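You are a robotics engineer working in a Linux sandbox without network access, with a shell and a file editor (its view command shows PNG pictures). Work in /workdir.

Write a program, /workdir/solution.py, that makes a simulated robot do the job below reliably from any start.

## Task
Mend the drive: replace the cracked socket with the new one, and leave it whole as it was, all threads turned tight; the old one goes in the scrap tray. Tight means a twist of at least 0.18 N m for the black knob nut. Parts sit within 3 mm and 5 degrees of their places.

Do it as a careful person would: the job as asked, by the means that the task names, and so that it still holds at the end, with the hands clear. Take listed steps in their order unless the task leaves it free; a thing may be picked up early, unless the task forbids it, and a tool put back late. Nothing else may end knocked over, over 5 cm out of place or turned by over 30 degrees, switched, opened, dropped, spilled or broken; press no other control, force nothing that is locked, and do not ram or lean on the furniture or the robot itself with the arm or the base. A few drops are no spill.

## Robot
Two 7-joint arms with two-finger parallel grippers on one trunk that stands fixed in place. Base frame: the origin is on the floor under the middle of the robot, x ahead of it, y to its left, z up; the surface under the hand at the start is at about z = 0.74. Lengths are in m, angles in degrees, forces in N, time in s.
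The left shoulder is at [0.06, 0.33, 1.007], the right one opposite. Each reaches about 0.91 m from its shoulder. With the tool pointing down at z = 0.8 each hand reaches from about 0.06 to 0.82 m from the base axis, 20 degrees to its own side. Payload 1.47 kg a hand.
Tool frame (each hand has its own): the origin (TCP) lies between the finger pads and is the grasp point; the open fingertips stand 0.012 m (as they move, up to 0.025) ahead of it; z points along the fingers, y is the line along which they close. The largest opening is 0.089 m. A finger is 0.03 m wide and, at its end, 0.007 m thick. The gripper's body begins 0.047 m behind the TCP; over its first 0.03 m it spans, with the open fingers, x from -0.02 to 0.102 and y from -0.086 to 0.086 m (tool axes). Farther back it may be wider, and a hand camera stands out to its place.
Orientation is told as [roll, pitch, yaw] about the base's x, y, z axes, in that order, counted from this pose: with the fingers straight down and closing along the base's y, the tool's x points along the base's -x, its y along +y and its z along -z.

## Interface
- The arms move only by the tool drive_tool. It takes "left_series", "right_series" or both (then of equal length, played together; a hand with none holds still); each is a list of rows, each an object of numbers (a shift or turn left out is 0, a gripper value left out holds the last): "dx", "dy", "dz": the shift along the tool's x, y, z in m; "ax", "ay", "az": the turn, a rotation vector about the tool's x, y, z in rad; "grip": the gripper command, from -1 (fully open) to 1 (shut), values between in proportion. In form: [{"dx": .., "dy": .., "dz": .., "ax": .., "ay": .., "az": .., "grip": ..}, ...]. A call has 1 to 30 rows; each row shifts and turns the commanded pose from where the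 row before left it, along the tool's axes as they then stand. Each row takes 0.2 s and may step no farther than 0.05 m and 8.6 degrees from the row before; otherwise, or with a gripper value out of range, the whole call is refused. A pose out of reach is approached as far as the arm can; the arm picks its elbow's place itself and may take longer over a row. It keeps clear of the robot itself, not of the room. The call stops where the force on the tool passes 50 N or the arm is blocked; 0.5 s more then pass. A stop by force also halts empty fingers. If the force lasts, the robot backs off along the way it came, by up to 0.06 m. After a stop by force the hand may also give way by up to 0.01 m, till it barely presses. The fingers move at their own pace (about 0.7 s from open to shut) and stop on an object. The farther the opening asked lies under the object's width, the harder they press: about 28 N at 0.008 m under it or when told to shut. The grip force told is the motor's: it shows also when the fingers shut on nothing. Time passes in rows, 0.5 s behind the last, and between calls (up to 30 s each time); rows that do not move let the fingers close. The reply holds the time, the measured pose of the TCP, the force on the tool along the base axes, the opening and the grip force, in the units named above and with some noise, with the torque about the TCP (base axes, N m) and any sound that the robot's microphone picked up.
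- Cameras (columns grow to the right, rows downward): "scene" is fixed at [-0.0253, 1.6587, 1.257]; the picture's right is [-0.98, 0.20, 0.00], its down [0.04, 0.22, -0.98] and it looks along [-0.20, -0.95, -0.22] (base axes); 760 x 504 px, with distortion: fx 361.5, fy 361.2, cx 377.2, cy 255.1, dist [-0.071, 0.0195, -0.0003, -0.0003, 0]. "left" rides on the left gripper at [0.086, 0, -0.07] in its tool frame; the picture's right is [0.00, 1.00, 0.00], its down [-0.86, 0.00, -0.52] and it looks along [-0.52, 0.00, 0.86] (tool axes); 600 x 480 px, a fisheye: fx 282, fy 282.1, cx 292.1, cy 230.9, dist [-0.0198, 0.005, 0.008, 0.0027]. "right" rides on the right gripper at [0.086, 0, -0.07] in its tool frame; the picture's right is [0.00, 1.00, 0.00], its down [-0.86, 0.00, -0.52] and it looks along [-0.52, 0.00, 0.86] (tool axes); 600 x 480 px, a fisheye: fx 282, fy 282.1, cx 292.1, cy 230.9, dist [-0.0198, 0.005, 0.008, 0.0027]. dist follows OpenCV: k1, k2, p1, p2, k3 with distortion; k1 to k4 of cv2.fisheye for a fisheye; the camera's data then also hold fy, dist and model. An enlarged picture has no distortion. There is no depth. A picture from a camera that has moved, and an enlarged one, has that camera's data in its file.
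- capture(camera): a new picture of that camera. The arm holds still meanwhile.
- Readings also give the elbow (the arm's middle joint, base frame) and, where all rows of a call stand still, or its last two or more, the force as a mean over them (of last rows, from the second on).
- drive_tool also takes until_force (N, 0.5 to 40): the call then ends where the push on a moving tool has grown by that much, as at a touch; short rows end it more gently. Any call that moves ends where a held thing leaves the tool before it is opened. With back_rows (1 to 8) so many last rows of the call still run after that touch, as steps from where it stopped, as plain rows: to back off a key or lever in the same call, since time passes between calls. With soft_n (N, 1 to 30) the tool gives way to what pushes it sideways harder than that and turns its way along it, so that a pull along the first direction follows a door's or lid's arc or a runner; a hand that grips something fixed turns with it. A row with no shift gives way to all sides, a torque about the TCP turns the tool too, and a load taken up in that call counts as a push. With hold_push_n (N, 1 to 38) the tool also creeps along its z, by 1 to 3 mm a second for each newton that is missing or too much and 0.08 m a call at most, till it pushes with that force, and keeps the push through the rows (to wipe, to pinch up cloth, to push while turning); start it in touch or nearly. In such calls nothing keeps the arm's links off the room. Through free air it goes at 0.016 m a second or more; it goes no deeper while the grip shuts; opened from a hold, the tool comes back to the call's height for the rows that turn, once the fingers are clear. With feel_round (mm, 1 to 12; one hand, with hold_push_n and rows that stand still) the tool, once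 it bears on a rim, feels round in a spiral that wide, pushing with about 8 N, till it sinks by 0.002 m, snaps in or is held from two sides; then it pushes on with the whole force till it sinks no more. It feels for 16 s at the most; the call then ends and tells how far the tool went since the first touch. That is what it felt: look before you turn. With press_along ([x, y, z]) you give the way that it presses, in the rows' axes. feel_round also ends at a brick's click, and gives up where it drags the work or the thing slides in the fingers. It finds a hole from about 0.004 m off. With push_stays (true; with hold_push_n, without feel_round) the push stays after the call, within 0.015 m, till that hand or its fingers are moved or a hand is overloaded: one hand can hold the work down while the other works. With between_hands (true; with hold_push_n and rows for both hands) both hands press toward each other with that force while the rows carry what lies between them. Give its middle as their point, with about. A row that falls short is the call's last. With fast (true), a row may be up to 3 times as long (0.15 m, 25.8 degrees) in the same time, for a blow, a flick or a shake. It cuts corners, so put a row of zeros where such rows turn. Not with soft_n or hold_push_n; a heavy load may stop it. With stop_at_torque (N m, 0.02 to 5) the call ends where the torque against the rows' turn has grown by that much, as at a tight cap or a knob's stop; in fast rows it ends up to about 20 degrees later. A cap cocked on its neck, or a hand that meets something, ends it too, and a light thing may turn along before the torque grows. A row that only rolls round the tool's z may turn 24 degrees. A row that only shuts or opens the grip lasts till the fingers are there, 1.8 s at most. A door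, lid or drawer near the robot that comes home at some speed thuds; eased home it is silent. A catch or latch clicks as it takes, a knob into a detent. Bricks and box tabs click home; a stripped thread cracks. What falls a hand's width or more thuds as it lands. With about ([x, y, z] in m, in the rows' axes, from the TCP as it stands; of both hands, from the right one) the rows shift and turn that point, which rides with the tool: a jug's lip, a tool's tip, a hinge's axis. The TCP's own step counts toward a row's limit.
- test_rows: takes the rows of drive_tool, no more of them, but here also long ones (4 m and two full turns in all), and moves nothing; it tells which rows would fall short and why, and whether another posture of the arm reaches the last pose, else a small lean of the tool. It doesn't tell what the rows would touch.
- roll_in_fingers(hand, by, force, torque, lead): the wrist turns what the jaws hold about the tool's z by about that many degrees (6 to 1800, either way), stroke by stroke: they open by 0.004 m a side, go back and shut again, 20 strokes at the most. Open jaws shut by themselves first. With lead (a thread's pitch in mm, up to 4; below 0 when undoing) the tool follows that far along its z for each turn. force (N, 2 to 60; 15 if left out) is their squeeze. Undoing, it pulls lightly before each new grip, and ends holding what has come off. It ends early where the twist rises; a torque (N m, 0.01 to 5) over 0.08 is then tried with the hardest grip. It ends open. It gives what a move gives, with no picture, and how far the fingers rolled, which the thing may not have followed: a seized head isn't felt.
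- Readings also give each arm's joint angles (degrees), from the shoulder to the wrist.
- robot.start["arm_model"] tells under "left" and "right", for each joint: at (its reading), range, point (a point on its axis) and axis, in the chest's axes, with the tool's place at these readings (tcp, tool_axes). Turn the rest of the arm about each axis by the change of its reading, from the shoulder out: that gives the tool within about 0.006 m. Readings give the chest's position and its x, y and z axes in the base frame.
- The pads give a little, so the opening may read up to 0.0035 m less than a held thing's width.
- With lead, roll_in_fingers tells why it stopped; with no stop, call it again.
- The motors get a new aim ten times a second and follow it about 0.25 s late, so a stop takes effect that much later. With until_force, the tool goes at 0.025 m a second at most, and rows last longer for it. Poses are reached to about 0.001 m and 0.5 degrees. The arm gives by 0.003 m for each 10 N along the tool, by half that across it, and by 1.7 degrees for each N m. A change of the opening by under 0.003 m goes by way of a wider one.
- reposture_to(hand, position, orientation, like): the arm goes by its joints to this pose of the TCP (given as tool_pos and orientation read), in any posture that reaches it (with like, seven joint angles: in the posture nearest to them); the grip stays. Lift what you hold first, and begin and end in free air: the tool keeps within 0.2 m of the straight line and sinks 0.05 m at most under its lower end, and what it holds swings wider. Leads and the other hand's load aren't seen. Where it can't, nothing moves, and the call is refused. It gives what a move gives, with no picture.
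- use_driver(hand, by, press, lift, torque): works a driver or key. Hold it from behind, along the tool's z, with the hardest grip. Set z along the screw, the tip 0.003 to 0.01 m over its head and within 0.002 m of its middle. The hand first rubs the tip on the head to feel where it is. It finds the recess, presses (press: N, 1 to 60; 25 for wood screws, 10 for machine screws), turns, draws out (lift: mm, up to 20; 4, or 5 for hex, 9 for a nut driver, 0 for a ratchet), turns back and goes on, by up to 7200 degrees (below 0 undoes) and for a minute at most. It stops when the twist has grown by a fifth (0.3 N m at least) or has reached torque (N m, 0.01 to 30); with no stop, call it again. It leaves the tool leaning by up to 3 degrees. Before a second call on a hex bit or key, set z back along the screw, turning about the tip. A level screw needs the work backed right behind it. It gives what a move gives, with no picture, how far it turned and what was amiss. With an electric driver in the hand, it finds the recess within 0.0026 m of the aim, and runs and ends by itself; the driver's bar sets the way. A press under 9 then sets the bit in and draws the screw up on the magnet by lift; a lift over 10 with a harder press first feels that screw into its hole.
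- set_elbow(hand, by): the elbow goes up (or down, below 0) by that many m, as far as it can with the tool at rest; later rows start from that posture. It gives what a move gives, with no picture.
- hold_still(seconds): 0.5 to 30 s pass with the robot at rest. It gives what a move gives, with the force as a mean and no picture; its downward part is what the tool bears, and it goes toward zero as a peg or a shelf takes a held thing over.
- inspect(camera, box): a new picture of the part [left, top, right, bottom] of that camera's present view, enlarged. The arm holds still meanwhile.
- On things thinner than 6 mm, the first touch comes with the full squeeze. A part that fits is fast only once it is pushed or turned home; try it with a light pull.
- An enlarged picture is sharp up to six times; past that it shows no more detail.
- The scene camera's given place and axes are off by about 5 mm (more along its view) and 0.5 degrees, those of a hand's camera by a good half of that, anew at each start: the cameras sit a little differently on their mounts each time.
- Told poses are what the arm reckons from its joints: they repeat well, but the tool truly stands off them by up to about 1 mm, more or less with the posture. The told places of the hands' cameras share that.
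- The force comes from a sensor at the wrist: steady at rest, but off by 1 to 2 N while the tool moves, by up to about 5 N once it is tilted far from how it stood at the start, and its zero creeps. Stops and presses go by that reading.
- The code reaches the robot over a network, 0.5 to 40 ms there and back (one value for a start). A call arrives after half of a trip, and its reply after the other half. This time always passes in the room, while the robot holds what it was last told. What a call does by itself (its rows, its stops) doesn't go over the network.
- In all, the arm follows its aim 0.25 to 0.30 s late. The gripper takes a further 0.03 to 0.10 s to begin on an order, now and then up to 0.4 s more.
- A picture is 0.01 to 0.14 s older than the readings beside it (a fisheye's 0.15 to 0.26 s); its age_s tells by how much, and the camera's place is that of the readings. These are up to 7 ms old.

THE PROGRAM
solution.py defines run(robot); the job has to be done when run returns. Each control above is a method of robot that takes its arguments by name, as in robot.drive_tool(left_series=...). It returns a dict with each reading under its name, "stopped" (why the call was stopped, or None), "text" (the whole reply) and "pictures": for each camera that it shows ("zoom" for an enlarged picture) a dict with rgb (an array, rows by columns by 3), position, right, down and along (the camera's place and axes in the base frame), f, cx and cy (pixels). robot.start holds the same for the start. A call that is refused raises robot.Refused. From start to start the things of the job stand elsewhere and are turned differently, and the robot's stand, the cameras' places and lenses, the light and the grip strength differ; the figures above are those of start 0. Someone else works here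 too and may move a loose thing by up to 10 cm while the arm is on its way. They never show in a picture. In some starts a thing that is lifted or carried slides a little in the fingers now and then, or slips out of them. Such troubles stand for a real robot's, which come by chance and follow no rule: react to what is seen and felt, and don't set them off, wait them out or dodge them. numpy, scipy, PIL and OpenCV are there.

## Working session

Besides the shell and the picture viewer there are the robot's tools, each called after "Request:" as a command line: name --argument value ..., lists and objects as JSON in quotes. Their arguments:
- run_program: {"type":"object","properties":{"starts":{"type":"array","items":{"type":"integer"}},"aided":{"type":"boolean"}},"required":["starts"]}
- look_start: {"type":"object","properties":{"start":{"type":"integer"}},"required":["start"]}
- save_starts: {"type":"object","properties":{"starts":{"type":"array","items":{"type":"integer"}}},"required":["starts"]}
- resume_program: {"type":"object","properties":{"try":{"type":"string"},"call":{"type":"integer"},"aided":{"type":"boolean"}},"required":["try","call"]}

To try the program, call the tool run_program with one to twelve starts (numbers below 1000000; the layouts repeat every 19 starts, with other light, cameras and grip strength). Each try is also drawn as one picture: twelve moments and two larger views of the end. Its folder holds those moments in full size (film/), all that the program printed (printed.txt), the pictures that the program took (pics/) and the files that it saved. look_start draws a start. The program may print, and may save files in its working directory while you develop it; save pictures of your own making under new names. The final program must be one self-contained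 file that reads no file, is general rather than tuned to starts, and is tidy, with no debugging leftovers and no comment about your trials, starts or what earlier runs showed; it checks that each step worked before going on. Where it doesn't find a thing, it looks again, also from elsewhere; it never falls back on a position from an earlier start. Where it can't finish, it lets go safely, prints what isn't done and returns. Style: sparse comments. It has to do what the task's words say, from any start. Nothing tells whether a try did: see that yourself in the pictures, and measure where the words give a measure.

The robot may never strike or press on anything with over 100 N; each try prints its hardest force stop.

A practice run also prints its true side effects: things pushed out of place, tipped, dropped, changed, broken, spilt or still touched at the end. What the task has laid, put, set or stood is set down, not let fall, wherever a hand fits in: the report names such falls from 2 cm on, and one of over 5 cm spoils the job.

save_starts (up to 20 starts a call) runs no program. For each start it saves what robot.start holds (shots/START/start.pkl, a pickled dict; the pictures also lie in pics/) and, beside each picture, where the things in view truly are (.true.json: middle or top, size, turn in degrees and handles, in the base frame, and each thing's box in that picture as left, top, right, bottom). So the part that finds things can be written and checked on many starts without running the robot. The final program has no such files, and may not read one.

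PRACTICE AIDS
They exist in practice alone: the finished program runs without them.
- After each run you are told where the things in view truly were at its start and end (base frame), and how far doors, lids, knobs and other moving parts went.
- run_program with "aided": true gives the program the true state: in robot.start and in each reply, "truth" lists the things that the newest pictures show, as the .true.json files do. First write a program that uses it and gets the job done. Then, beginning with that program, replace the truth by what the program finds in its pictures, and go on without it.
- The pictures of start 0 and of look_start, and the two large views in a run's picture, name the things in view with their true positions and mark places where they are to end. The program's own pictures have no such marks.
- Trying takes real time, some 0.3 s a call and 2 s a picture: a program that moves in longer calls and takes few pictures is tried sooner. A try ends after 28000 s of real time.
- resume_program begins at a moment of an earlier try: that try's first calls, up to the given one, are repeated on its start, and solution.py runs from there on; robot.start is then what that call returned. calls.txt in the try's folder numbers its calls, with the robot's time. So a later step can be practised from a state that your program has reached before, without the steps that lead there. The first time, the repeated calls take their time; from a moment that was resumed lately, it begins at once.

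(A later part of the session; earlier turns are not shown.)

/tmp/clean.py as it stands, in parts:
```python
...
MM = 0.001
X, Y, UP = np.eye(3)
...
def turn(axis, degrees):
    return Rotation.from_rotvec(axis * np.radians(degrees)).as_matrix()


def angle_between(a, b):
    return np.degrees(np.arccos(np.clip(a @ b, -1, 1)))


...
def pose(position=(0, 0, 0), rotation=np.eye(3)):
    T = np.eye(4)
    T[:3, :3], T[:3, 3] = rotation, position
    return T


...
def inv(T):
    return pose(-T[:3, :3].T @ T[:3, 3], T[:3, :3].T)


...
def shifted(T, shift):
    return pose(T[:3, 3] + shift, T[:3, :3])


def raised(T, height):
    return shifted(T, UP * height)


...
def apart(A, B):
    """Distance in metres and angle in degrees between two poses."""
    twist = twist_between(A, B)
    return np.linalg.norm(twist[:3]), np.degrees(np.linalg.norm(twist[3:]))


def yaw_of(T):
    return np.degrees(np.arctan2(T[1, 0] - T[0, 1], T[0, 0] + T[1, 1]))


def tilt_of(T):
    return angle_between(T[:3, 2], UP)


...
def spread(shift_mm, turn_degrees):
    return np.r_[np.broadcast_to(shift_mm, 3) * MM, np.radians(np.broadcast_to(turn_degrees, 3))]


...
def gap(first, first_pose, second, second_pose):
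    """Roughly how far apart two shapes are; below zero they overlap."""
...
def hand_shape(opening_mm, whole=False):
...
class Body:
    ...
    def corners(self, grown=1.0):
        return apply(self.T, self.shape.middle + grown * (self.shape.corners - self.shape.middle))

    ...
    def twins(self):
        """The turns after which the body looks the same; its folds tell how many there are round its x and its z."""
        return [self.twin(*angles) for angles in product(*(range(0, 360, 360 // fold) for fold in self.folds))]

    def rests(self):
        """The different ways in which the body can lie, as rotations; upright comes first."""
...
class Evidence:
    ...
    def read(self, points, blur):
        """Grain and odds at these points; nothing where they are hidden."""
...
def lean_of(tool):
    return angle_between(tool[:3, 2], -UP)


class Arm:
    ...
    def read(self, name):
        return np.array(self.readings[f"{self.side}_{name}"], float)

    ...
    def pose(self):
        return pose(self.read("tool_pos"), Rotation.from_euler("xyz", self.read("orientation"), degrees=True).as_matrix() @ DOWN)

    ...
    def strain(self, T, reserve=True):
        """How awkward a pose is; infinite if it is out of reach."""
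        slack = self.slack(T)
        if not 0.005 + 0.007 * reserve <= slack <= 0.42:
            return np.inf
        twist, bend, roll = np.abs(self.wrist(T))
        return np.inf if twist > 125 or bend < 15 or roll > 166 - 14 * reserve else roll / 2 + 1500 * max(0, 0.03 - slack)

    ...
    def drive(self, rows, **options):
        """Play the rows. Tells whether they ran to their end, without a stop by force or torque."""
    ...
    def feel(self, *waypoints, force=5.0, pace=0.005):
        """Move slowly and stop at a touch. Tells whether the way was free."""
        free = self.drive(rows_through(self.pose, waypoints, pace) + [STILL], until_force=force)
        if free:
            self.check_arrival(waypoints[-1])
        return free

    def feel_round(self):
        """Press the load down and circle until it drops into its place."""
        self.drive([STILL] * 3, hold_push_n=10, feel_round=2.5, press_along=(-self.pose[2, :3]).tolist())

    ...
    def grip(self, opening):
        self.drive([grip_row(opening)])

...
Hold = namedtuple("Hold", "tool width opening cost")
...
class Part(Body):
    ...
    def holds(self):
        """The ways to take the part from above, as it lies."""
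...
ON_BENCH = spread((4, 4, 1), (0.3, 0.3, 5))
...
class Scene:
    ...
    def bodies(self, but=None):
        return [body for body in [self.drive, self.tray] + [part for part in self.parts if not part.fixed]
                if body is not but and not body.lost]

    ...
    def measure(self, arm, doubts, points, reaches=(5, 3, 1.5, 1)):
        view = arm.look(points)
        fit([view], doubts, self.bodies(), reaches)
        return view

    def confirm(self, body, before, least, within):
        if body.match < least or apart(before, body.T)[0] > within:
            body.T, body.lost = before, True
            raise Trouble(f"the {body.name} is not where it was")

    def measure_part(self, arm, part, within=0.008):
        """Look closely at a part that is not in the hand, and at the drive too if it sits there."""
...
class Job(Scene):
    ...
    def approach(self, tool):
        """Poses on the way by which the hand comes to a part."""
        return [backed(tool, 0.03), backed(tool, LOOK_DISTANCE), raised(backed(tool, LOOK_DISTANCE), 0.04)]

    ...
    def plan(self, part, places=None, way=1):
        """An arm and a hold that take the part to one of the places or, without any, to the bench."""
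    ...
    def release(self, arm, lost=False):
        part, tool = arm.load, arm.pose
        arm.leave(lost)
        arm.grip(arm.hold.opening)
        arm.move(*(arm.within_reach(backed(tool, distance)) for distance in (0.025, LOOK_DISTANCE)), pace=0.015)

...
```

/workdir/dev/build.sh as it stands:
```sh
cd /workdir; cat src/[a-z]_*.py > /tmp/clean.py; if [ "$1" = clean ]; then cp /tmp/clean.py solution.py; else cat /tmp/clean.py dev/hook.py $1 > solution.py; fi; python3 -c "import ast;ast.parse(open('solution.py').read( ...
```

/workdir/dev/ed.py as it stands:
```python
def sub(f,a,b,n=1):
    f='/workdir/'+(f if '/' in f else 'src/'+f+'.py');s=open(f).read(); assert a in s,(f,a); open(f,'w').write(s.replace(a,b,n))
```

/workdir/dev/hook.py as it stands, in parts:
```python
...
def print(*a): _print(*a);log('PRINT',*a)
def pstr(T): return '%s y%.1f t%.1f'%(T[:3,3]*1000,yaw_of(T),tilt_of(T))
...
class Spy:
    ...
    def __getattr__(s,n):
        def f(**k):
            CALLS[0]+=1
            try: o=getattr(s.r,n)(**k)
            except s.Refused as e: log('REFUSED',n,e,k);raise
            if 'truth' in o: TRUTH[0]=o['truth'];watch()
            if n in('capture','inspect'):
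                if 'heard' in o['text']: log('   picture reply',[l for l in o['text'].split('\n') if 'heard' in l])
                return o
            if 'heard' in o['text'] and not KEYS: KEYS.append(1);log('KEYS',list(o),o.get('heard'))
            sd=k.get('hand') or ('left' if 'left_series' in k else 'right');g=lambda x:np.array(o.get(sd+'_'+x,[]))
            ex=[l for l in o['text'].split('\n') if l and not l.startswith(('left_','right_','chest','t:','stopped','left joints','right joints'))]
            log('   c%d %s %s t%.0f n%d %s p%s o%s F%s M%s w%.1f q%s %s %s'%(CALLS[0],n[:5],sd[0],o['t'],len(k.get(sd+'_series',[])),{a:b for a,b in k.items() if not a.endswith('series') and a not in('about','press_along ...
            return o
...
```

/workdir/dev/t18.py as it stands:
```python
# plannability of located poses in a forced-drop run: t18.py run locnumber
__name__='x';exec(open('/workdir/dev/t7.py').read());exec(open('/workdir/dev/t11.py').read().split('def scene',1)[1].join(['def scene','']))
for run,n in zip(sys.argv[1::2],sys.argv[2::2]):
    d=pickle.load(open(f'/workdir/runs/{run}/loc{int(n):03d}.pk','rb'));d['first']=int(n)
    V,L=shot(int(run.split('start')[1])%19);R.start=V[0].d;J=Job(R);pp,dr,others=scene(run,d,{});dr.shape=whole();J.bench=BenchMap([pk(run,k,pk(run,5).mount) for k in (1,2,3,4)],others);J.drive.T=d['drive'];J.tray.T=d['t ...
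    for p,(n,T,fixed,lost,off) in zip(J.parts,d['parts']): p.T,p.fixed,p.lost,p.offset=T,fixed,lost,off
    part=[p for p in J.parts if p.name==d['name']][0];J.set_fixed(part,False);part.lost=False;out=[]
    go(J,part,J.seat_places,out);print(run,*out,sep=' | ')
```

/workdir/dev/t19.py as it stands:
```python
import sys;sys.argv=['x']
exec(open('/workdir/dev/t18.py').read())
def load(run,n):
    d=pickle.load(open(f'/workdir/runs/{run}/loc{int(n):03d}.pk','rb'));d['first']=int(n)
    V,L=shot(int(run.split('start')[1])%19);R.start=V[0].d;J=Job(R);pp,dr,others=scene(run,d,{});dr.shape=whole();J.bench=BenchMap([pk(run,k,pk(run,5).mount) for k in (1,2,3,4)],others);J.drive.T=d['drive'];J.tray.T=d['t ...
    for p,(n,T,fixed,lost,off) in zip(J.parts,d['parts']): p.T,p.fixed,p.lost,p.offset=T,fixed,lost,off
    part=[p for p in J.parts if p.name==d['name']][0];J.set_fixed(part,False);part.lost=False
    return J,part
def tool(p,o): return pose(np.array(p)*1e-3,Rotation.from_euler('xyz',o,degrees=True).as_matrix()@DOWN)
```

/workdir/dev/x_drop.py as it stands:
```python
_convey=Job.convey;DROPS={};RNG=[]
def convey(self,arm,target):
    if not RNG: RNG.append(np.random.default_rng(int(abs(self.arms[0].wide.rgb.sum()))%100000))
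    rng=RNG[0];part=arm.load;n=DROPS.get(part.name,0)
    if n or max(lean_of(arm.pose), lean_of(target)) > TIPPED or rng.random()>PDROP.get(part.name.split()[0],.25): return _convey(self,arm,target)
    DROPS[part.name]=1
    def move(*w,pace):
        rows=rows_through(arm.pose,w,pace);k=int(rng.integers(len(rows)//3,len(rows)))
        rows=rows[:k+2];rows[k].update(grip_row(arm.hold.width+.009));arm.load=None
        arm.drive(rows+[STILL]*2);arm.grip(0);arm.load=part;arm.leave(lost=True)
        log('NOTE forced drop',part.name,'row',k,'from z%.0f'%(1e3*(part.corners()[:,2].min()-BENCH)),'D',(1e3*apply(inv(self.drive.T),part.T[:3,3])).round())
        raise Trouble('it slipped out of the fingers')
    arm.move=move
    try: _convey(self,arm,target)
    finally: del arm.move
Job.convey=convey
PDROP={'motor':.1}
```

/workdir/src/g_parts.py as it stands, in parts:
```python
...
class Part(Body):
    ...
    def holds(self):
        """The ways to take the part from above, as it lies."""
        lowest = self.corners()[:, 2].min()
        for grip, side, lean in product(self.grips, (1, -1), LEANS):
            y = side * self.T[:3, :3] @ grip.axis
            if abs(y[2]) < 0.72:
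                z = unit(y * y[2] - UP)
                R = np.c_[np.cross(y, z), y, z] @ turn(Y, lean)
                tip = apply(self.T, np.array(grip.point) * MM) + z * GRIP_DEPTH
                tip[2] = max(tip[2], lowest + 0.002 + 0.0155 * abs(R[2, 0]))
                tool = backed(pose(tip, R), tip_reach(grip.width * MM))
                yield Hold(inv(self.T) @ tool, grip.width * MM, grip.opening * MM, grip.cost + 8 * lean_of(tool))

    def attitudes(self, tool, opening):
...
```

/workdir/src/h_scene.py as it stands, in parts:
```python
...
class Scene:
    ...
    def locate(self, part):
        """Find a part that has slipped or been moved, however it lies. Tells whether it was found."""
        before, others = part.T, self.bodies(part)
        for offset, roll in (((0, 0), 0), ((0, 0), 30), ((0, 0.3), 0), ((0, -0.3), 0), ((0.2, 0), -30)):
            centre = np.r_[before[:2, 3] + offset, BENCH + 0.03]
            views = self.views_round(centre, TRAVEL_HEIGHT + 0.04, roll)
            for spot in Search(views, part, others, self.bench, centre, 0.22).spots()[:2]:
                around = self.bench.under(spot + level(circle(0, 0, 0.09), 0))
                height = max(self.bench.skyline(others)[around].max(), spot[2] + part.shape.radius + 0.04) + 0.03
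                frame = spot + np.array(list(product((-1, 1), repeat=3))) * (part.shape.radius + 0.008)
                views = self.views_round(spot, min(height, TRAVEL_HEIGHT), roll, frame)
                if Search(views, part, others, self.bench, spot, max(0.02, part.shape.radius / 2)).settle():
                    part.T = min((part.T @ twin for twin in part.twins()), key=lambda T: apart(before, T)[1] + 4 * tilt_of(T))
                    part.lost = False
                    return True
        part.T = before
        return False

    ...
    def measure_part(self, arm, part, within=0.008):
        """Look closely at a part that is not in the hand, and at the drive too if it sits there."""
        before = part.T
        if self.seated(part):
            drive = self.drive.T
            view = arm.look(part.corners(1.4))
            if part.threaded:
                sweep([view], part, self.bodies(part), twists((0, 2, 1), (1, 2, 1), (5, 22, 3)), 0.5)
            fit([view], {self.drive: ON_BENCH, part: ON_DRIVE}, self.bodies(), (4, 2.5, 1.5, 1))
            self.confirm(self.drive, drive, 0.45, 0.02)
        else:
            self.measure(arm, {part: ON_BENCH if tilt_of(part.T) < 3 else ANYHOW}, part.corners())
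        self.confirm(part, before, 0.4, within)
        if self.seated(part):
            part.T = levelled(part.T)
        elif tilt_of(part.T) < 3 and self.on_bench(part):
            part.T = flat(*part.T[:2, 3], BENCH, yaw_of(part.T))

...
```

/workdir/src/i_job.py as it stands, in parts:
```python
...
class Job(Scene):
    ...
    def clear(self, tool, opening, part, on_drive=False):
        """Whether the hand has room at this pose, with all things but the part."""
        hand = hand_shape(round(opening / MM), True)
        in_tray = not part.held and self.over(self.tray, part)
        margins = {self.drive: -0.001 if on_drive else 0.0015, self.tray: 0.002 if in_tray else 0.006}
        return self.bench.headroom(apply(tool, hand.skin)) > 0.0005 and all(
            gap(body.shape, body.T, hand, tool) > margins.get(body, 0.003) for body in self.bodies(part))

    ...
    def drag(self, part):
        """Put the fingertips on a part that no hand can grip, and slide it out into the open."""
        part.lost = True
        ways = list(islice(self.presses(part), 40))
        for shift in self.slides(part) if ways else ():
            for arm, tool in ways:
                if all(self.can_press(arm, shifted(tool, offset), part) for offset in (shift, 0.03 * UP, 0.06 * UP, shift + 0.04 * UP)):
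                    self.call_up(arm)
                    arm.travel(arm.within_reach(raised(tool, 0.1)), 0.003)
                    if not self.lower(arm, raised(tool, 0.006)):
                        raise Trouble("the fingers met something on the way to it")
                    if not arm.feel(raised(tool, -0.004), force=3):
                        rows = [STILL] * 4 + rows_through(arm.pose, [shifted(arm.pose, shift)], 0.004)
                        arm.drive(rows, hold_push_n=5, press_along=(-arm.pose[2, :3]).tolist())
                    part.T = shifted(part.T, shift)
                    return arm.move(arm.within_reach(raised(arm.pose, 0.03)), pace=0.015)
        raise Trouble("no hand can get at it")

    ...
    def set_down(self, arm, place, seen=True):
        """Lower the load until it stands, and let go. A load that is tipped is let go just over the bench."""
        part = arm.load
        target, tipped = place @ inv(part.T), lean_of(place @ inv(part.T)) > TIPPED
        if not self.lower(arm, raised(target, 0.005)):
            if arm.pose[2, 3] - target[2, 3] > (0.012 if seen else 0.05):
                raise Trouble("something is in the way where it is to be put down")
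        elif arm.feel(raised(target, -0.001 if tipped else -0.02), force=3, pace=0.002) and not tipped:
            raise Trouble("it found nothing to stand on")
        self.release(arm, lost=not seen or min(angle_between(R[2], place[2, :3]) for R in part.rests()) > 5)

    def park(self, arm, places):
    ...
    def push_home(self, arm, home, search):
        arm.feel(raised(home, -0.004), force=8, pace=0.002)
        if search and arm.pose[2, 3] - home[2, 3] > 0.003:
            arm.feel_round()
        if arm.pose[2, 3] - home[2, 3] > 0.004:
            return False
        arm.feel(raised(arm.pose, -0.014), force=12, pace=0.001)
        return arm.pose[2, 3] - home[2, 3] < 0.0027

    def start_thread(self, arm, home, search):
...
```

View /tmp/m.png

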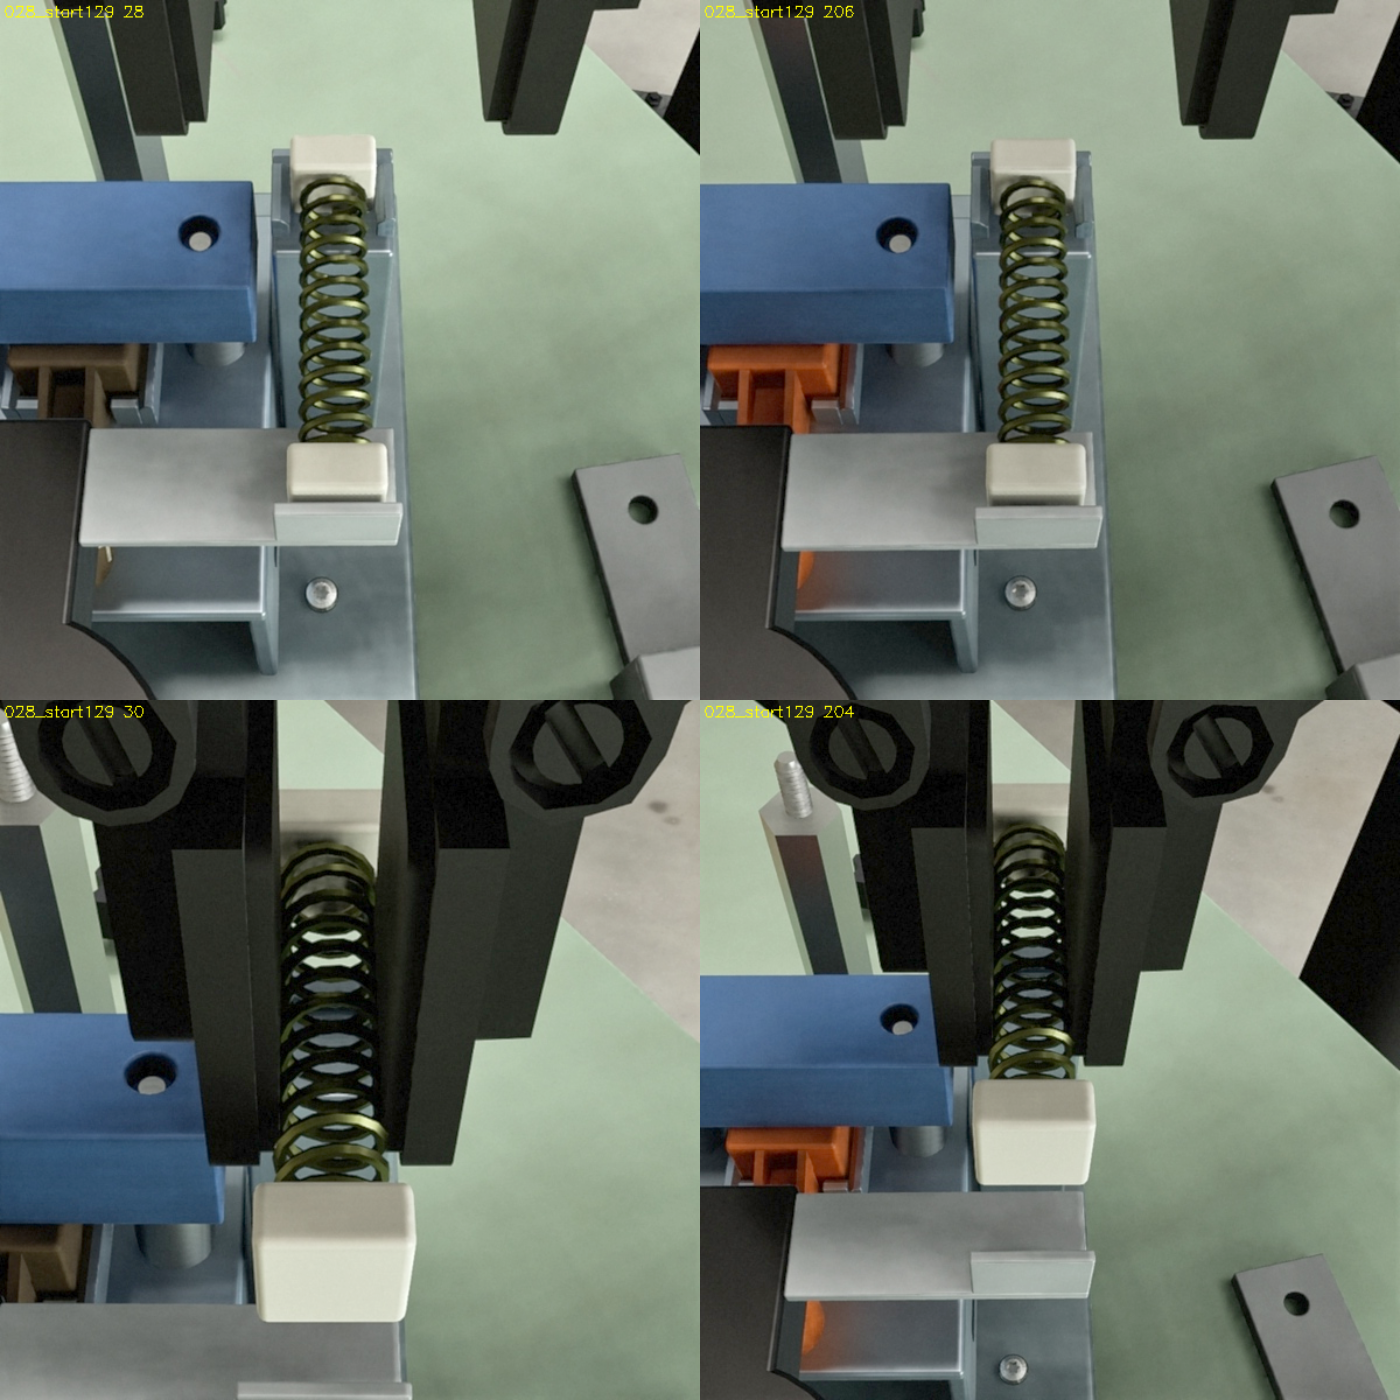

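```bash
cd /workdir && python3 - <<'E'
exec(open('/workdir/dev/ed.py').read())
# A: nut check
sub('h_scene','''        drive = self.drive.T
        seat = inv(drive) @ part.T if part.threaded else part.seat
        part.T = before = drive @ pose(part.seat[:3, 3], turn(UP, yaw_of(seat)))
        self.measure(arm, {self.drive: ON_BENCH, part: spread(2, 5)}, part.corners(1.4), (4, 2.5, 1.5, 1))
        self.confirm(self.drive, drive, 0.45, 0.02)
        self.confirm(part, before, 0.4, 0.008)
        off = inv(self.drive.T @ part.seat) @ part.T
        if part.threaded:
            return abs(off[2, 3]) < 0.0025
        return np.abs(off[:3, 3]).max() < 0.0022 and tilt_of(off) < 2.8 and abs(yaw_of(off)) < 3
''','''        drive = self.drive.T
        if part.threaded:
            self.measure_part(arm, part)
            return abs(part.T[2, 3] - (self.drive.T @ part.seat)[2, 3]) < 0.0025
        part.T = before = drive @ part.seat
        self.measure(arm, {self.drive: ON_BENCH, part: spread(2, 5)}, part.corners(1.4), (4, 2.5, 1.5, 1))
        self.confirm(self.drive, drive, 0.45, 0.02)
        self.confirm(part, before, 0.4, 0.008)
        off = inv(self.drive.T @ part.seat) @ part.T
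        return np.abs(off[:3, 3]).max() < 0.0022 and tilt_of(off) < 2.8 and abs(yaw_of(off)) < 3
''')
# B: labelling
sub('h_scene','''                    part.T = min((part.T @ twin for twin in part.twins()), key=lambda T: apart(before, T)[1] + 4 * tilt_of(T))
''','''                    twins = [part.T @ twin for twin in part.twins()]
                    part.T = min(twins, key=lambda T: apart(before, T)[1] + (0 if part.snaps else 4 * tilt_of(T)))
''')
sub('i_job','''        self.release(arm, lost=not seen or min(angle_between(R[2], place[2, :3]) for R in part.rests()) > 5)
''','''        steady = any(angle_between(down, -place[2, :3]) < 5 for down in (-UP, *part.shape.footings))
        self.release(arm, lost=not (seen and steady))
''')
# E: drag depth
sub('i_job','if not arm.feel(raised(tool, -0.004), force=3):','if not arm.feel(raised(tool, -0.009), force=3):')
sub('i_job','arm.drive(rows, hold_push_n=5,','arm.drive(rows, hold_push_n=7,')
# hook
sub('i_job','''        arm.feel(raised(home, -0.004), force=8, pace=0.002)
        if search and arm.pose[2, 3] - home[2, 3] > 0.003:
            arm.feel_round()
        if arm.pose[2, 3] - home[2, 3] > 0.004:
            return False
        arm.feel(raised(arm.pose, -0.014), force=12, pace=0.001)
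        return arm.pose[2, 3] - home[2, 3] < 0.0027
''','''        """Press the load into its seat. Tells whether it went all the way."""
        def left():
            return arm.pose[2, 3] - home[2, 3]

        aside = shifted(home, 0.002 * self.drive.T[:3, 0])  # the spring pack has to pass the motor's tall hook
        detour = [raised(aside, 0.013), raised(aside, 0.008), raised(home, 0.006)] if arm.load.snaps else []
        arm.feel(*detour, raised(home, -0.004), force=8, pace=0.002)
        if search and left() > 0.003:
            arm.feel_round()
        if left() < 0.004 and not arm.snapped:
            arm.feel(raised(arm.pose, -0.014), force=12, pace=0.001)
        return left() < 0.0027
''')
# C: snug holds
sub('g_parts','''                yield Hold(inv(self.T) @ tool, grip.width * MM, grip.opening * MM, grip.cost + 8 * lean_of(tool))
''','''                hold = Hold(inv(self.T) @ tool, grip.width * MM, grip.opening * MM, grip.cost + 8 * lean_of(tool))
                yield hold
                if grip.opening > grip.width + 10:
                    yield hold._replace(opening=hold.width + 0.006, cost=hold.cost + 400)
''')
E
cat > /tmp/b.py <<'E'
exec(open('/workdir/dev/t19.py').read())
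for run,n in [('028_start123',53),('028_start123',59),('028_start129',52),('028_start129',88)]:
    J,p=load(run,n);t=time.time();r=J.plan(p);print(run,n,pstr(p.T),r and (r[0].side,r[1].width,r[1].opening,lean_of(p.T@r[1].tool)),time.time()-t)
    if r is None:
        rows=[]
        for h in p.holds():
            T=p.T@h.tool;hand=hand_shape(round(h.opening/MM),True)
            g={b.name:min(gap(b.shape,b.T,hand,U) for U in [T]+J.approach(T))*1e3 for b in J.bodies(p)}
            rows.append((min(g.values()),round(h.width*1e3),round(h.opening*1e3),round(lean_of(T)),{k:round(v,1) for k,v in g.items() if v<6},[round(a.strain(T)) if a.strain(T)<1e9 else None for a in J.arms]))
        for r in sorted(rows,key=lambda r:-r[0])[:5]: print('   ',r[1:])
E
python3 /tmp/b.py
```

```text
028_start123 53 [592.92 214.33 816.69] yaw -112.21 tilt 0.14 ('left', 0.067, 0.077, np.float64(0.033008069456779726)) 0.05260634422302246
028_start123 59 [592.92 214.33 816.69] yaw -112.21 tilt 0.14 ('left', 0.067, 0.077, np.float64(0.033008069456779726)) 0.04677319526672363
028_start129 52 [599.75 166.53 816.54] yaw -123.25 tilt 0.08 ('left', 0.067, 0.077, np.float64(0.05845490064197593)) 0.04869270324707031
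028_start129 88 [599.75 166.53 816.54] yaw -123.25 tilt 0.08 ('left', 0.067, 0.077, np.float64(0.05845490064197593)) 0.04946541786193848
```

```bash
cd /workdir && sed -i "s/J.set_fixed(part,False);part.lost=False$/J.set_fixed(part,False);part.lost=False;part.T=d['T']/" dev/t19.py && python3 /tmp/b.py
```

```text
028_start123 53 [557.06 -15.82 768.07] yaw 43.75 tilt 176.47 None 1.0668644905090332
    (22, 28, 19, {'scrap tray': np.float64(-0.3), 'cracked socket': np.float64(5.5)}, [54, None])
    (22, 28, 19, {'scrap tray': np.float64(-0.3), 'cracked socket': np.float64(5.5)}, [36, 10])
    (22, 28, 9, {'scrap tray': np.float64(-0.4)}, [36, 72])
    (22, 28, 9, {'scrap tray': np.float64(-0.4)}, [54, 18])
    (22, 42, 13, {'scrap tray': np.float64(-0.7), 'cracked socket': np.float64(3.8)}, [50, None])
028_start123 59 [557.06 -15.76 768.22] yaw 44.40 tilt 175.52 None 1.083634853363037
    (22, 28, 19, {'scrap tray': np.float64(-0.0)}, [54, None])
    (22, 28, 19, {'scrap tray': np.float64(-0.0)}, [36, 10])
    (22, 28, 30, {'scrap tray': np.float64(-0.4), 'cracked socket': np.float64(3.3)}, [59, None])
    (22, 28, 30, {'scrap tray': np.float64(-0.4), 'cracked socket': np.float64(3.3)}, [31, 23])
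    (22, 42, 13, {'scrap tray': np.float64(-0.6), 'cracked socket': np.float64(3.7)}, [50, None])
028_start129 52 [595.24  87.07 776.17] yaw -20.16 tilt 169.31 ('left', 0.0216, 0.042, np.float64(21.533134628229032)) 0.5023603439331055
028_start129 88 [585.93  89.64 776.32] yaw -19.82 tilt 170.05 ('left', 0.0216, 0.042, np.float64(15.922709004993406)) 0.5849275588989258
```

```bash
cd /workdir && python3 - <<'E'
exec(open('/workdir/dev/ed.py').read())
sub('i_job','self.tray: 0.002 if in_tray else 0.006','self.tray: -0.0005 if in_tray else 0.006')
sub('dev/hook.py','''            CALLS[0]+=1
''','''            CALLS[0]+=1
            if time.time()-T0>4200: raise TimeoutError('dev time limit')
''')
sub('dev/x_drop.py',"PDROP={'motor':.1}","PDROP={'motor':.1,'spring':.5,'first':.12,'second':.12}")
E
python3 /tmp/b.py | cut -c1-200; python3 dev/t7.py 3 6 11 2>&1 | cut -c1-300; bash dev/build.sh dev/x_drop.py
```

```text
028_start123 53 [557.06 -15.82 768.07] yaw 43.75 tilt 176.47 ('left', 0.0216, 0.0276, np.float64(19.00625765268137)) 0.944493293762207
028_start123 59 [557.06 -15.76 768.22] yaw 44.40 tilt 175.52 ('left', 0.0216, 0.0276, np.float64(19.008579635247877)) 0.8382353782653809
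028_start129 52 [595.24  87.07 776.17] yaw -20.16 tilt 169.31 ('left', 0.0216, 0.042, np.float64(21.533134628229032)) 0.4758307933807373
028_start129 88 [585.93  89.64 776.32] yaw -19.82 tilt 170.05 ('left', 0.0216, 0.042, np.float64(15.922709004993406)) 0.5503365993499756
3 | cra:r w67 l0>0 r-52>-2 | new:l w67 l0>0 r7>17 | 14 | 7s
6 | sec:l w29 l5>5 r-38>1 | cra:r w67 l9>9 r-33>-29 | new:l w67 l0>0 r149>26 | sec:l w29 l5>5 r1>46 | 14 | 6s
11 | sec:l w29 l19>19 r-71>-56 | cra:r w67 l5>5 r-8>-11 | new:l w67 l0>0 r-10>49 | sec:l w29 l13>13 r28>52 | 14 | 6s
1961 solution.py
```

Request:
run_program --starts '[121,123,129,130,131,132,133,134]' --aided true

```text
start 121: the program ran to its end; ended at 2300 s after 1245 calls; force stops 0; side effects: none; picture: runs/029_start121/film.png
truly, at the start (base frame, m): drive frame middle [0.574, 0.179, 0.805], turned -152.0 degrees; new socket middle [0.449, -0.222, 0.752], turned -54.0 degrees; keeper block middle [0.535, 0.15, 0.846], turned -152.0 degrees; drive motor middle [0.595, 0.2, 0.816], turned -152.0 degrees; pulley guard middle [0.577, 0.173, 0.872], turned -152.0 degrees; tension spring pack middle [0.53, 0.202, 0.864], turned -152.0 degrees; black knob nut middle [0.669, 0.223, 0.873], turned -152.0 degrees; black knob nut middle [0.484, 0.123, 0.873], turned -152.0 degrees; cracked socket middle [0.551, 0.159, 0.828], turned -152.0 degrees; scrap tray top [0.665, -0.208, 0.744], turned -79.0 degrees; scrap tray middle [0.665, -0.208, 0.752], turned -82.0 degrees
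truly, at the end (base frame, m): drive frame middle [0.573, 0.179, 0.805], turned -152.0 degrees; new socket middle [0.551, 0.16, 0.828], turned -151.0 degrees; keeper block middle [0.535, 0.15, 0.846], turned 28.0 degrees; drive motor middle [0.595, 0.2, 0.816], turned -152.0 degrees; pulley guard middle [0.669, 0.458, 0.758], turned 176.0 degrees; tension spring pack middle [0.53, 0.203, 0.864], turned -151.0 degrees; black knob nut middle [0.73, 0.326, 0.75], turned -62.0 degrees; black knob nut middle [0.491, -0.005, 0.75], turned 120.0 degrees; cracked socket middle [0.663, -0.208, 0.755], turned -173.0 degrees; scrap tray top [0.665, -0.208, 0.744], turned -79.0 degrees
guard: it slipped out of the fingers
spring pack: it slipped out of the fingers
cracked socket: it slipped out of the fingers
keeper: it slipped out of the fingers
Stopped: the guard could not be moved. Not done: fit the guard; fit the second knob nut; fit the first knob nut.

start 123: the program ran to its end; ended at 1216 s after 644 calls; force stops 0; side effects: none; picture: runs/029_start123/film.png
truly, at the start (base frame, m): drive frame middle [0.599, 0.245, 0.805], turned -112.0 degrees; new socket middle [0.522, -0.177, 0.752], turned 171.0 degrees; keeper block middle [0.586, 0.198, 0.846], turned -112.0 degrees; drive motor middle [0.602, 0.274, 0.816], turned -112.0 degrees; pulley guard middle [0.605, 0.242, 0.872], turned -112.0 degrees; tension spring pack middle [0.55, 0.235, 0.864], turned -112.0 degrees; black knob nut middle [0.644, 0.34, 0.873], turned -112.0 degrees; black knob nut middle [0.565, 0.145, 0.873], turned -112.0 degrees; cracked socket middle [0.593, 0.215, 0.828], turned -112.0 degrees; scrap tray top [0.515, 0.001, 0.744], turned 180.0 degrees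; scrap tray middle [0.515, 0.001, 0.752], turned 177.0 degrees
truly, at the end (base frame, m): drive frame middle [0.598, 0.245, 0.805], turned -112.0 degrees; new socket middle [0.593, 0.215, 0.828], turned -112.0 degrees; keeper block middle [0.586, 0.198, 0.846], turned 68.0 degrees; drive motor middle [0.602, 0.275, 0.816], turned -112.0 degrees; pulley guard middle [0.604, 0.242, 0.872], turned -113.0 degrees; tension spring pack middle [0.549, 0.235, 0.864], turned -112.0 degrees; black knob nut middle [0.644, 0.34, 0.873], turned -143.0 degrees; black knob nut middle [0.564, 0.145, 0.873], turned -162.0 degrees; cracked socket middle [0.517, 0.0, 0.756], turned -138.0 degrees; scrap tray top [0.514, 0.001, 0.744], turned 180.0 degrees; brass thumb nut middle [0.525, -0.625, 0.748], turned -90.0 degrees
keeper: it slipped out of the fingers
new socket: it slipped out of the fingers
guard: it slipped out of the fingers
The drive is mended.

start 129: the program ran to its end; ended at 886 s after 477 calls; force stops 0; side effects: none; picture: runs/029_start129/film.png
truly, at the start (base frame, m): drive frame middle [0.612, 0.194, 0.805], turned -123.0 degrees; new socket middle [0.592, -0.038, 0.752], turned -113.0 degrees; keeper block middle [0.591, 0.15, 0.846], turned -123.0 degrees; drive motor middle [0.62, 0.222, 0.816], turned -123.0 degrees; pulley guard middle [0.617, 0.19, 0.872], turned -123.0 degrees; tension spring pack middle [0.562, 0.193, 0.864], turned -123.0 degrees; black knob nut middle [0.675, 0.278, 0.873], turned -123.0 degrees; black knob nut middle [0.559, 0.102, 0.873], turned -123.0 degrees; cracked socket middle [0.601, 0.165, 0.828], turned -123.0 degrees; scrap tray top [0.555, -0.249, 0.744], turned -90.0 degrees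; scrap tray middle [0.555, -0.249, 0.752], turned -92.0 degrees
truly, at the end (base frame, m): drive frame middle [0.611, 0.194, 0.805], turned -123.0 degrees; new socket middle [0.592, -0.038, 0.752], turned -113.0 degrees; keeper block middle [0.59, 0.151, 0.846], turned -123.0 degrees; drive motor middle [0.619, 0.223, 0.816], turned -123.0 degrees; pulley guard middle [0.516, 0.347, 0.754], turned -95.0 degrees; tension spring pack middle [0.561, 0.194, 0.864], turned -123.0 degrees; black knob nut middle [0.692, 0.304, 0.757], turned 99.0 degrees; black knob nut middle [0.505, 0.025, 0.75], turned 119.0 degrees; cracked socket middle [0.6, 0.166, 0.828], turned -123.0 degrees; scrap tray top [0.555, -0.249, 0.744], turned -90.0 degrees
first knob nut: it slipped out of the fingers
guard: the left hand was stopped in row 10 (left hand): the held thing left the tool; the commanded pose is now the measured one
spring pack: the spring pack is not where it was
spring pack: the spring pack is not where it was
spring pack: the spring pack is not where it was
spring pack: the spring pack is not where it was
Stopped: the spring pack could not be moved. Not done: take off the spring pack; take off the motor; take off the keeper; put the cracked socket in the scrap tray; fit the new socket; fit the keeper; fit the motor; fit the spring pack; fit the guard; fit the second knob nut; fit the first knob nut.

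start 130: the program ran to its end; ended at 1139 s after 605 calls; force stops 0; side effects: none; picture: runs/029_start130/film.png
truly, at the start (base frame, m): drive frame middle [0.532, 0.165, 0.805], turned -126.0 degrees; new socket middle [0.609, -0.054, 0.752], turned -157.0 degrees; keeper block middle [0.51, 0.122, 0.846], turned -126.0 degrees; drive motor middle [0.542, 0.193, 0.816], turned -126.0 degrees; pulley guard middle [0.538, 0.161, 0.872], turned -126.0 degrees; tension spring pack middle [0.483, 0.167, 0.864], turned -126.0 degrees; black knob nut middle [0.599, 0.246, 0.873], turned -126.0 degrees; black knob nut middle [0.476, 0.076, 0.873], turned -126.0 degrees; cracked socket middle [0.52, 0.137, 0.828], turned -126.0 degrees; scrap tray top [0.686, -0.276, 0.744], turned -79.0 degrees
truly, at the end (base frame, m): drive frame middle [0.531, 0.166, 0.805], turned -125.0 degrees; new socket middle [0.52, 0.138, 0.828], turned -126.0 degrees; keeper block middle [0.508, 0.123, 0.846], turned -126.0 degrees; drive motor middle [0.541, 0.194, 0.816], turned -126.0 degrees; pulley guard middle [0.537, 0.161, 0.872], turned -125.0 degrees; tension spring pack middle [0.481, 0.167, 0.864], turned -125.0 degrees; black knob nut middle [0.597, 0.247, 0.873], turned -163.0 degrees; black knob nut middle [0.475, 0.076, 0.873], turned -176.0 degrees; cracked socket middle [0.683, -0.277, 0.756], turned -81.0 degrees; scrap tray top [0.686, -0.276, 0.744], turned -79.0 degrees
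first knob nut: it slipped out of the fingers
first knob nut: it found no way there; nothing moved
The drive is mended.

start 131: the program ran to its end; ended at 2073 s after 1033 calls; force stops 0; side effects: none; picture: runs/029_start131/film.png
truly, at the start (base frame, m): drive frame middle [0.644, 0.135, 0.805], turned -13.0 degrees; new socket middle [0.683, -0.171, 0.752], turned -175.0 degrees; keeper block middle [0.692, 0.13, 0.846], turned -13.0 degrees; drive motor middle [0.614, 0.133, 0.816], turned -13.0 degrees; pulley guard middle [0.645, 0.141, 0.872], turned -13.0 degrees; tension spring pack middle [0.661, 0.088, 0.864], turned -13.0 degrees; black knob nut middle [0.543, 0.165, 0.873], turned -13.0 degrees; black knob nut middle [0.747, 0.117, 0.873], turned -13.0 degrees; cracked socket middle [0.674, 0.134, 0.828], turned -13.0 degrees; scrap tray top [0.789, -0.315, 0.744], turned -78.0 degrees
truly, at the end (base frame, m): drive frame middle [0.644, 0.135, 0.805], turned -13.0 degrees; new socket middle [0.673, 0.135, 0.828], turned -13.0 degrees; keeper block middle [0.692, 0.131, 0.846], turned -13.0 degrees; drive motor middle [0.613, 0.134, 0.816], turned -13.0 degrees; pulley guard middle [0.645, 0.142, 0.872], turned -13.0 degrees; tension spring pack middle [0.661, 0.089, 0.864], turned -12.0 degrees; black knob nut middle [0.543, 0.166, 0.873], turned 153.0 degrees; black knob nut middle [0.747, 0.118, 0.873], turned -31.0 degrees; cracked socket middle [0.8, -0.325, 0.756], turned 87.0 degrees; scrap tray top [0.799, -0.325, 0.744], turned -75.0 degrees
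spring pack: it slipped out of the fingers
keeper: it slipped out of the fingers
cracked socket: it slipped out of the fingers
cracked socket: the right hand was stopped in row 3 (right hand): the held thing left the tool; the commanded pose is now the measured one
cracked socket: something is in the way where it is to be put down
cracked socket: the cracked socket is not where it was
cracked socket: the fingers met something on the way to it
cracked socket: the fingers met something on the way to it
cracked socket: the fingers met something on the way to it
cracked socket: the fingers met something on the way to it
cracked socket: the fingers met something on the way to it
cracked socket: the fingers met something on the way to it
cracked socket: the scrap tray is not where it was
new socket: it has slid in the fingers
spring pack: it has slid in the fingers
The drive is mended.

start 132: the program ran to its end; ended at 1769 s after 939 calls; force stops 0; side effects: none; picture: runs/029_start132/film.png
truly, at the start (base frame, m): drive frame middle [0.633, 0.146, 0.805], turned -125.0 degrees; new socket middle [0.723, -0.042, 0.752], turned 151.0 degrees; keeper block middle [0.611, 0.103, 0.846], turned -125.0 degrees; drive motor middle [0.643, 0.174, 0.816], turned -125.0 degrees; pulley guard middle [0.638, 0.142, 0.872], turned -125.0 degrees; tension spring pack middle [0.583, 0.147, 0.864], turned -125.0 degrees; black knob nut middle [0.699, 0.228, 0.873], turned -125.0 degrees; black knob nut middle [0.578, 0.056, 0.873], turned -125.0 degrees; cracked socket middle [0.621, 0.118, 0.828], turned -125.0 degrees; scrap tray top [0.563, -0.121, 0.744], turned 33.0 degrees; scrap tray middle [0.563, -0.121, 0.752], turned 30.0 degrees
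truly, at the end (base frame, m): drive frame middle [0.632, 0.146, 0.805], turned -125.0 degrees; new socket middle [0.621, 0.119, 0.828], turned -125.0 degrees; keeper block middle [0.61, 0.103, 0.846], turned -125.0 degrees; drive motor middle [0.642, 0.174, 0.816], turned -125.0 degrees; pulley guard middle [0.627, 0.35, 0.754], turned -148.0 degrees; tension spring pack middle [0.584, 0.293, 0.747], turned -153.0 degrees; black knob nut middle [0.706, 0.345, 0.75], turned 171.0 degrees; black knob nut middle [0.522, 0.221, 0.75], turned 146.0 degrees; cracked socket middle [0.565, -0.124, 0.756], turned -45.0 degrees; scrap tray top [0.563, -0.121, 0.744], turned 33.0 degrees
cracked socket: it slipped out of the fingers
motor: it slipped out of the fingers
spring pack: the fingers met something on the way to it
spring pack: the fingers met something on the way to it
spring pack: the fingers met something on the way to it
spring pack: the fingers met something on the way to it
spring pack: the fingers met something on the way to it
spring pack: the fingers met something on the way to it
spring pack: the fingers met something on the way to it
spring pack: the fingers met something on the way to it
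spring pack: the fingers met something on the way to it
spring pack: the fingers met something on the way to it
spring pack: the fingers met something on the way to it
spring pack: the fingers met something on the way to it
spring pack: the spring pack is not where it was
spring pack: the fingers met something on the way to it
spring pack: the fingers met something on the way to it
spring pack: the spring pack is not where it was
spring pack: the fingers met something on the way to it
spring pack: the fingers met something on the way to it
Stopped: the spring pack could not be moved. Not done: fit the spring pack; fit the guard; fit the second knob nut; fit the first knob nut.

start 133: the program ran to its end; ended at 1534 s after 788 calls; force stops 0; side effects: none; picture: runs/029_start133/film.png
truly, at the start (base frame, m): drive frame middle [0.564, 0.118, 0.805], turned -99.0 degrees; new socket middle [0.359, 0.041, 0.752], turned -84.0 degrees; keeper block middle [0.562, 0.07, 0.846], turned -99.0 degrees; drive motor middle [0.56, 0.147, 0.816], turned -99.0 degrees; pulley guard middle [0.57, 0.117, 0.872], turned -99.0 degrees; tension spring pack middle [0.518, 0.098, 0.864], turned -99.0 degrees; black knob nut middle [0.587, 0.22, 0.873], turned -99.0 degrees; black knob nut middle [0.553, 0.013, 0.873], turned -99.0 degrees; cracked socket middle [0.565, 0.088, 0.828], turned -99.0 degrees; scrap tray top [0.458, -0.145, 0.744], turned -58.0 degrees; scrap tray middle [0.458, -0.145, 0.752], turned -60.0 degrees
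truly, at the end (base frame, m): drive frame middle [0.563, 0.118, 0.805], turned -100.0 degrees; new socket middle [0.565, 0.088, 0.828], turned -100.0 degrees; keeper block middle [0.562, 0.069, 0.846], turned -100.0 degrees; drive motor middle [0.559, 0.147, 0.816], turned -99.0 degrees; pulley guard middle [0.57, 0.116, 0.872], turned -100.0 degrees; tension spring pack middle [0.518, 0.098, 0.864], turned -100.0 degrees; black knob nut middle [0.587, 0.22, 0.873], turned 22.0 degrees; black knob nut middle [0.552, 0.013, 0.873], turned 45.0 degrees; cracked socket middle [0.458, -0.144, 0.755], turned 134.0 degrees; scrap tray top [0.458, -0.145, 0.744], turned -58.0 degrees
spring pack: it slipped out of the fingers
motor: it slipped out of the fingers
cracked socket: it slipped out of the fingers
spring pack: it has slid in the fingers
spring pack: the spring pack is not where it was
spring pack: the spring pack is not where it was
first knob nut: the first knob nut is not where it was
The drive is mended.

start 134: the program ran to its end; ended at 1731 s after 918 calls; force stops 0; side effects: none; picture: runs/029_start134/film.png
truly, at the start (base frame, m): drive frame middle [0.539, 0.235, 0.805], turned -132.0 degrees; new socket middle [0.663, 0.054, 0.752], turned -25.0 degrees; keeper block middle [0.511, 0.195, 0.846], turned -132.0 degrees; drive motor middle [0.552, 0.262, 0.816], turned -132.0 degrees; pulley guard middle [0.543, 0.231, 0.872], turned -132.0 degrees; tension spring pack middle [0.489, 0.243, 0.864], turned -132.0 degrees; black knob nut middle [0.614, 0.308, 0.873], turned -132.0 degrees; black knob nut middle [0.473, 0.153, 0.873], turned -132.0 degrees; cracked socket middle [0.524, 0.209, 0.828], turned -132.0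 degrees; scrap tray top [0.484, -0.113, 0.744], turned -41.0 degrees; scrap tray middle [0.484, -0.113, 0.752], turned -44.0 degrees
truly, at the end (base frame, m): drive frame middle [0.536, 0.237, 0.805], turned -133.0 degrees; new socket middle [0.521, 0.211, 0.828], turned -133.0 degrees; keeper block middle [0.508, 0.197, 0.846], turned -133.0 degrees; drive motor middle [0.55, 0.264, 0.816], turned -134.0 degrees; pulley guard middle [0.541, 0.232, 0.872], turned -133.0 degrees; tension spring pack middle [0.487, 0.245, 0.864], turned -134.0 degrees; black knob nut middle [0.612, 0.309, 0.873], turned -146.0 degrees; black knob nut middle [0.469, 0.155, 0.873], turned -167.0 degrees; cracked socket middle [0.486, -0.116, 0.756], turned -44.0 degrees; scrap tray top [0.484, -0.113, 0.744], turned -41.0 degrees; brass thumb nut middle [0.525, -0.625, 0.748], turned -90.0 degrees
spring pack: it slipped out of the fingers
cracked socket: it slipped out of the fingers
cracked socket: it slipped out of the fingers
keeper: it slipped out of the fingers
spring pack: it does not snap in with this side up
spring pack: it does not snap in with this side up
spring pack: the spring pack is not where it was
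spring pack: it does not snap in with this side up
The drive is mended.
```

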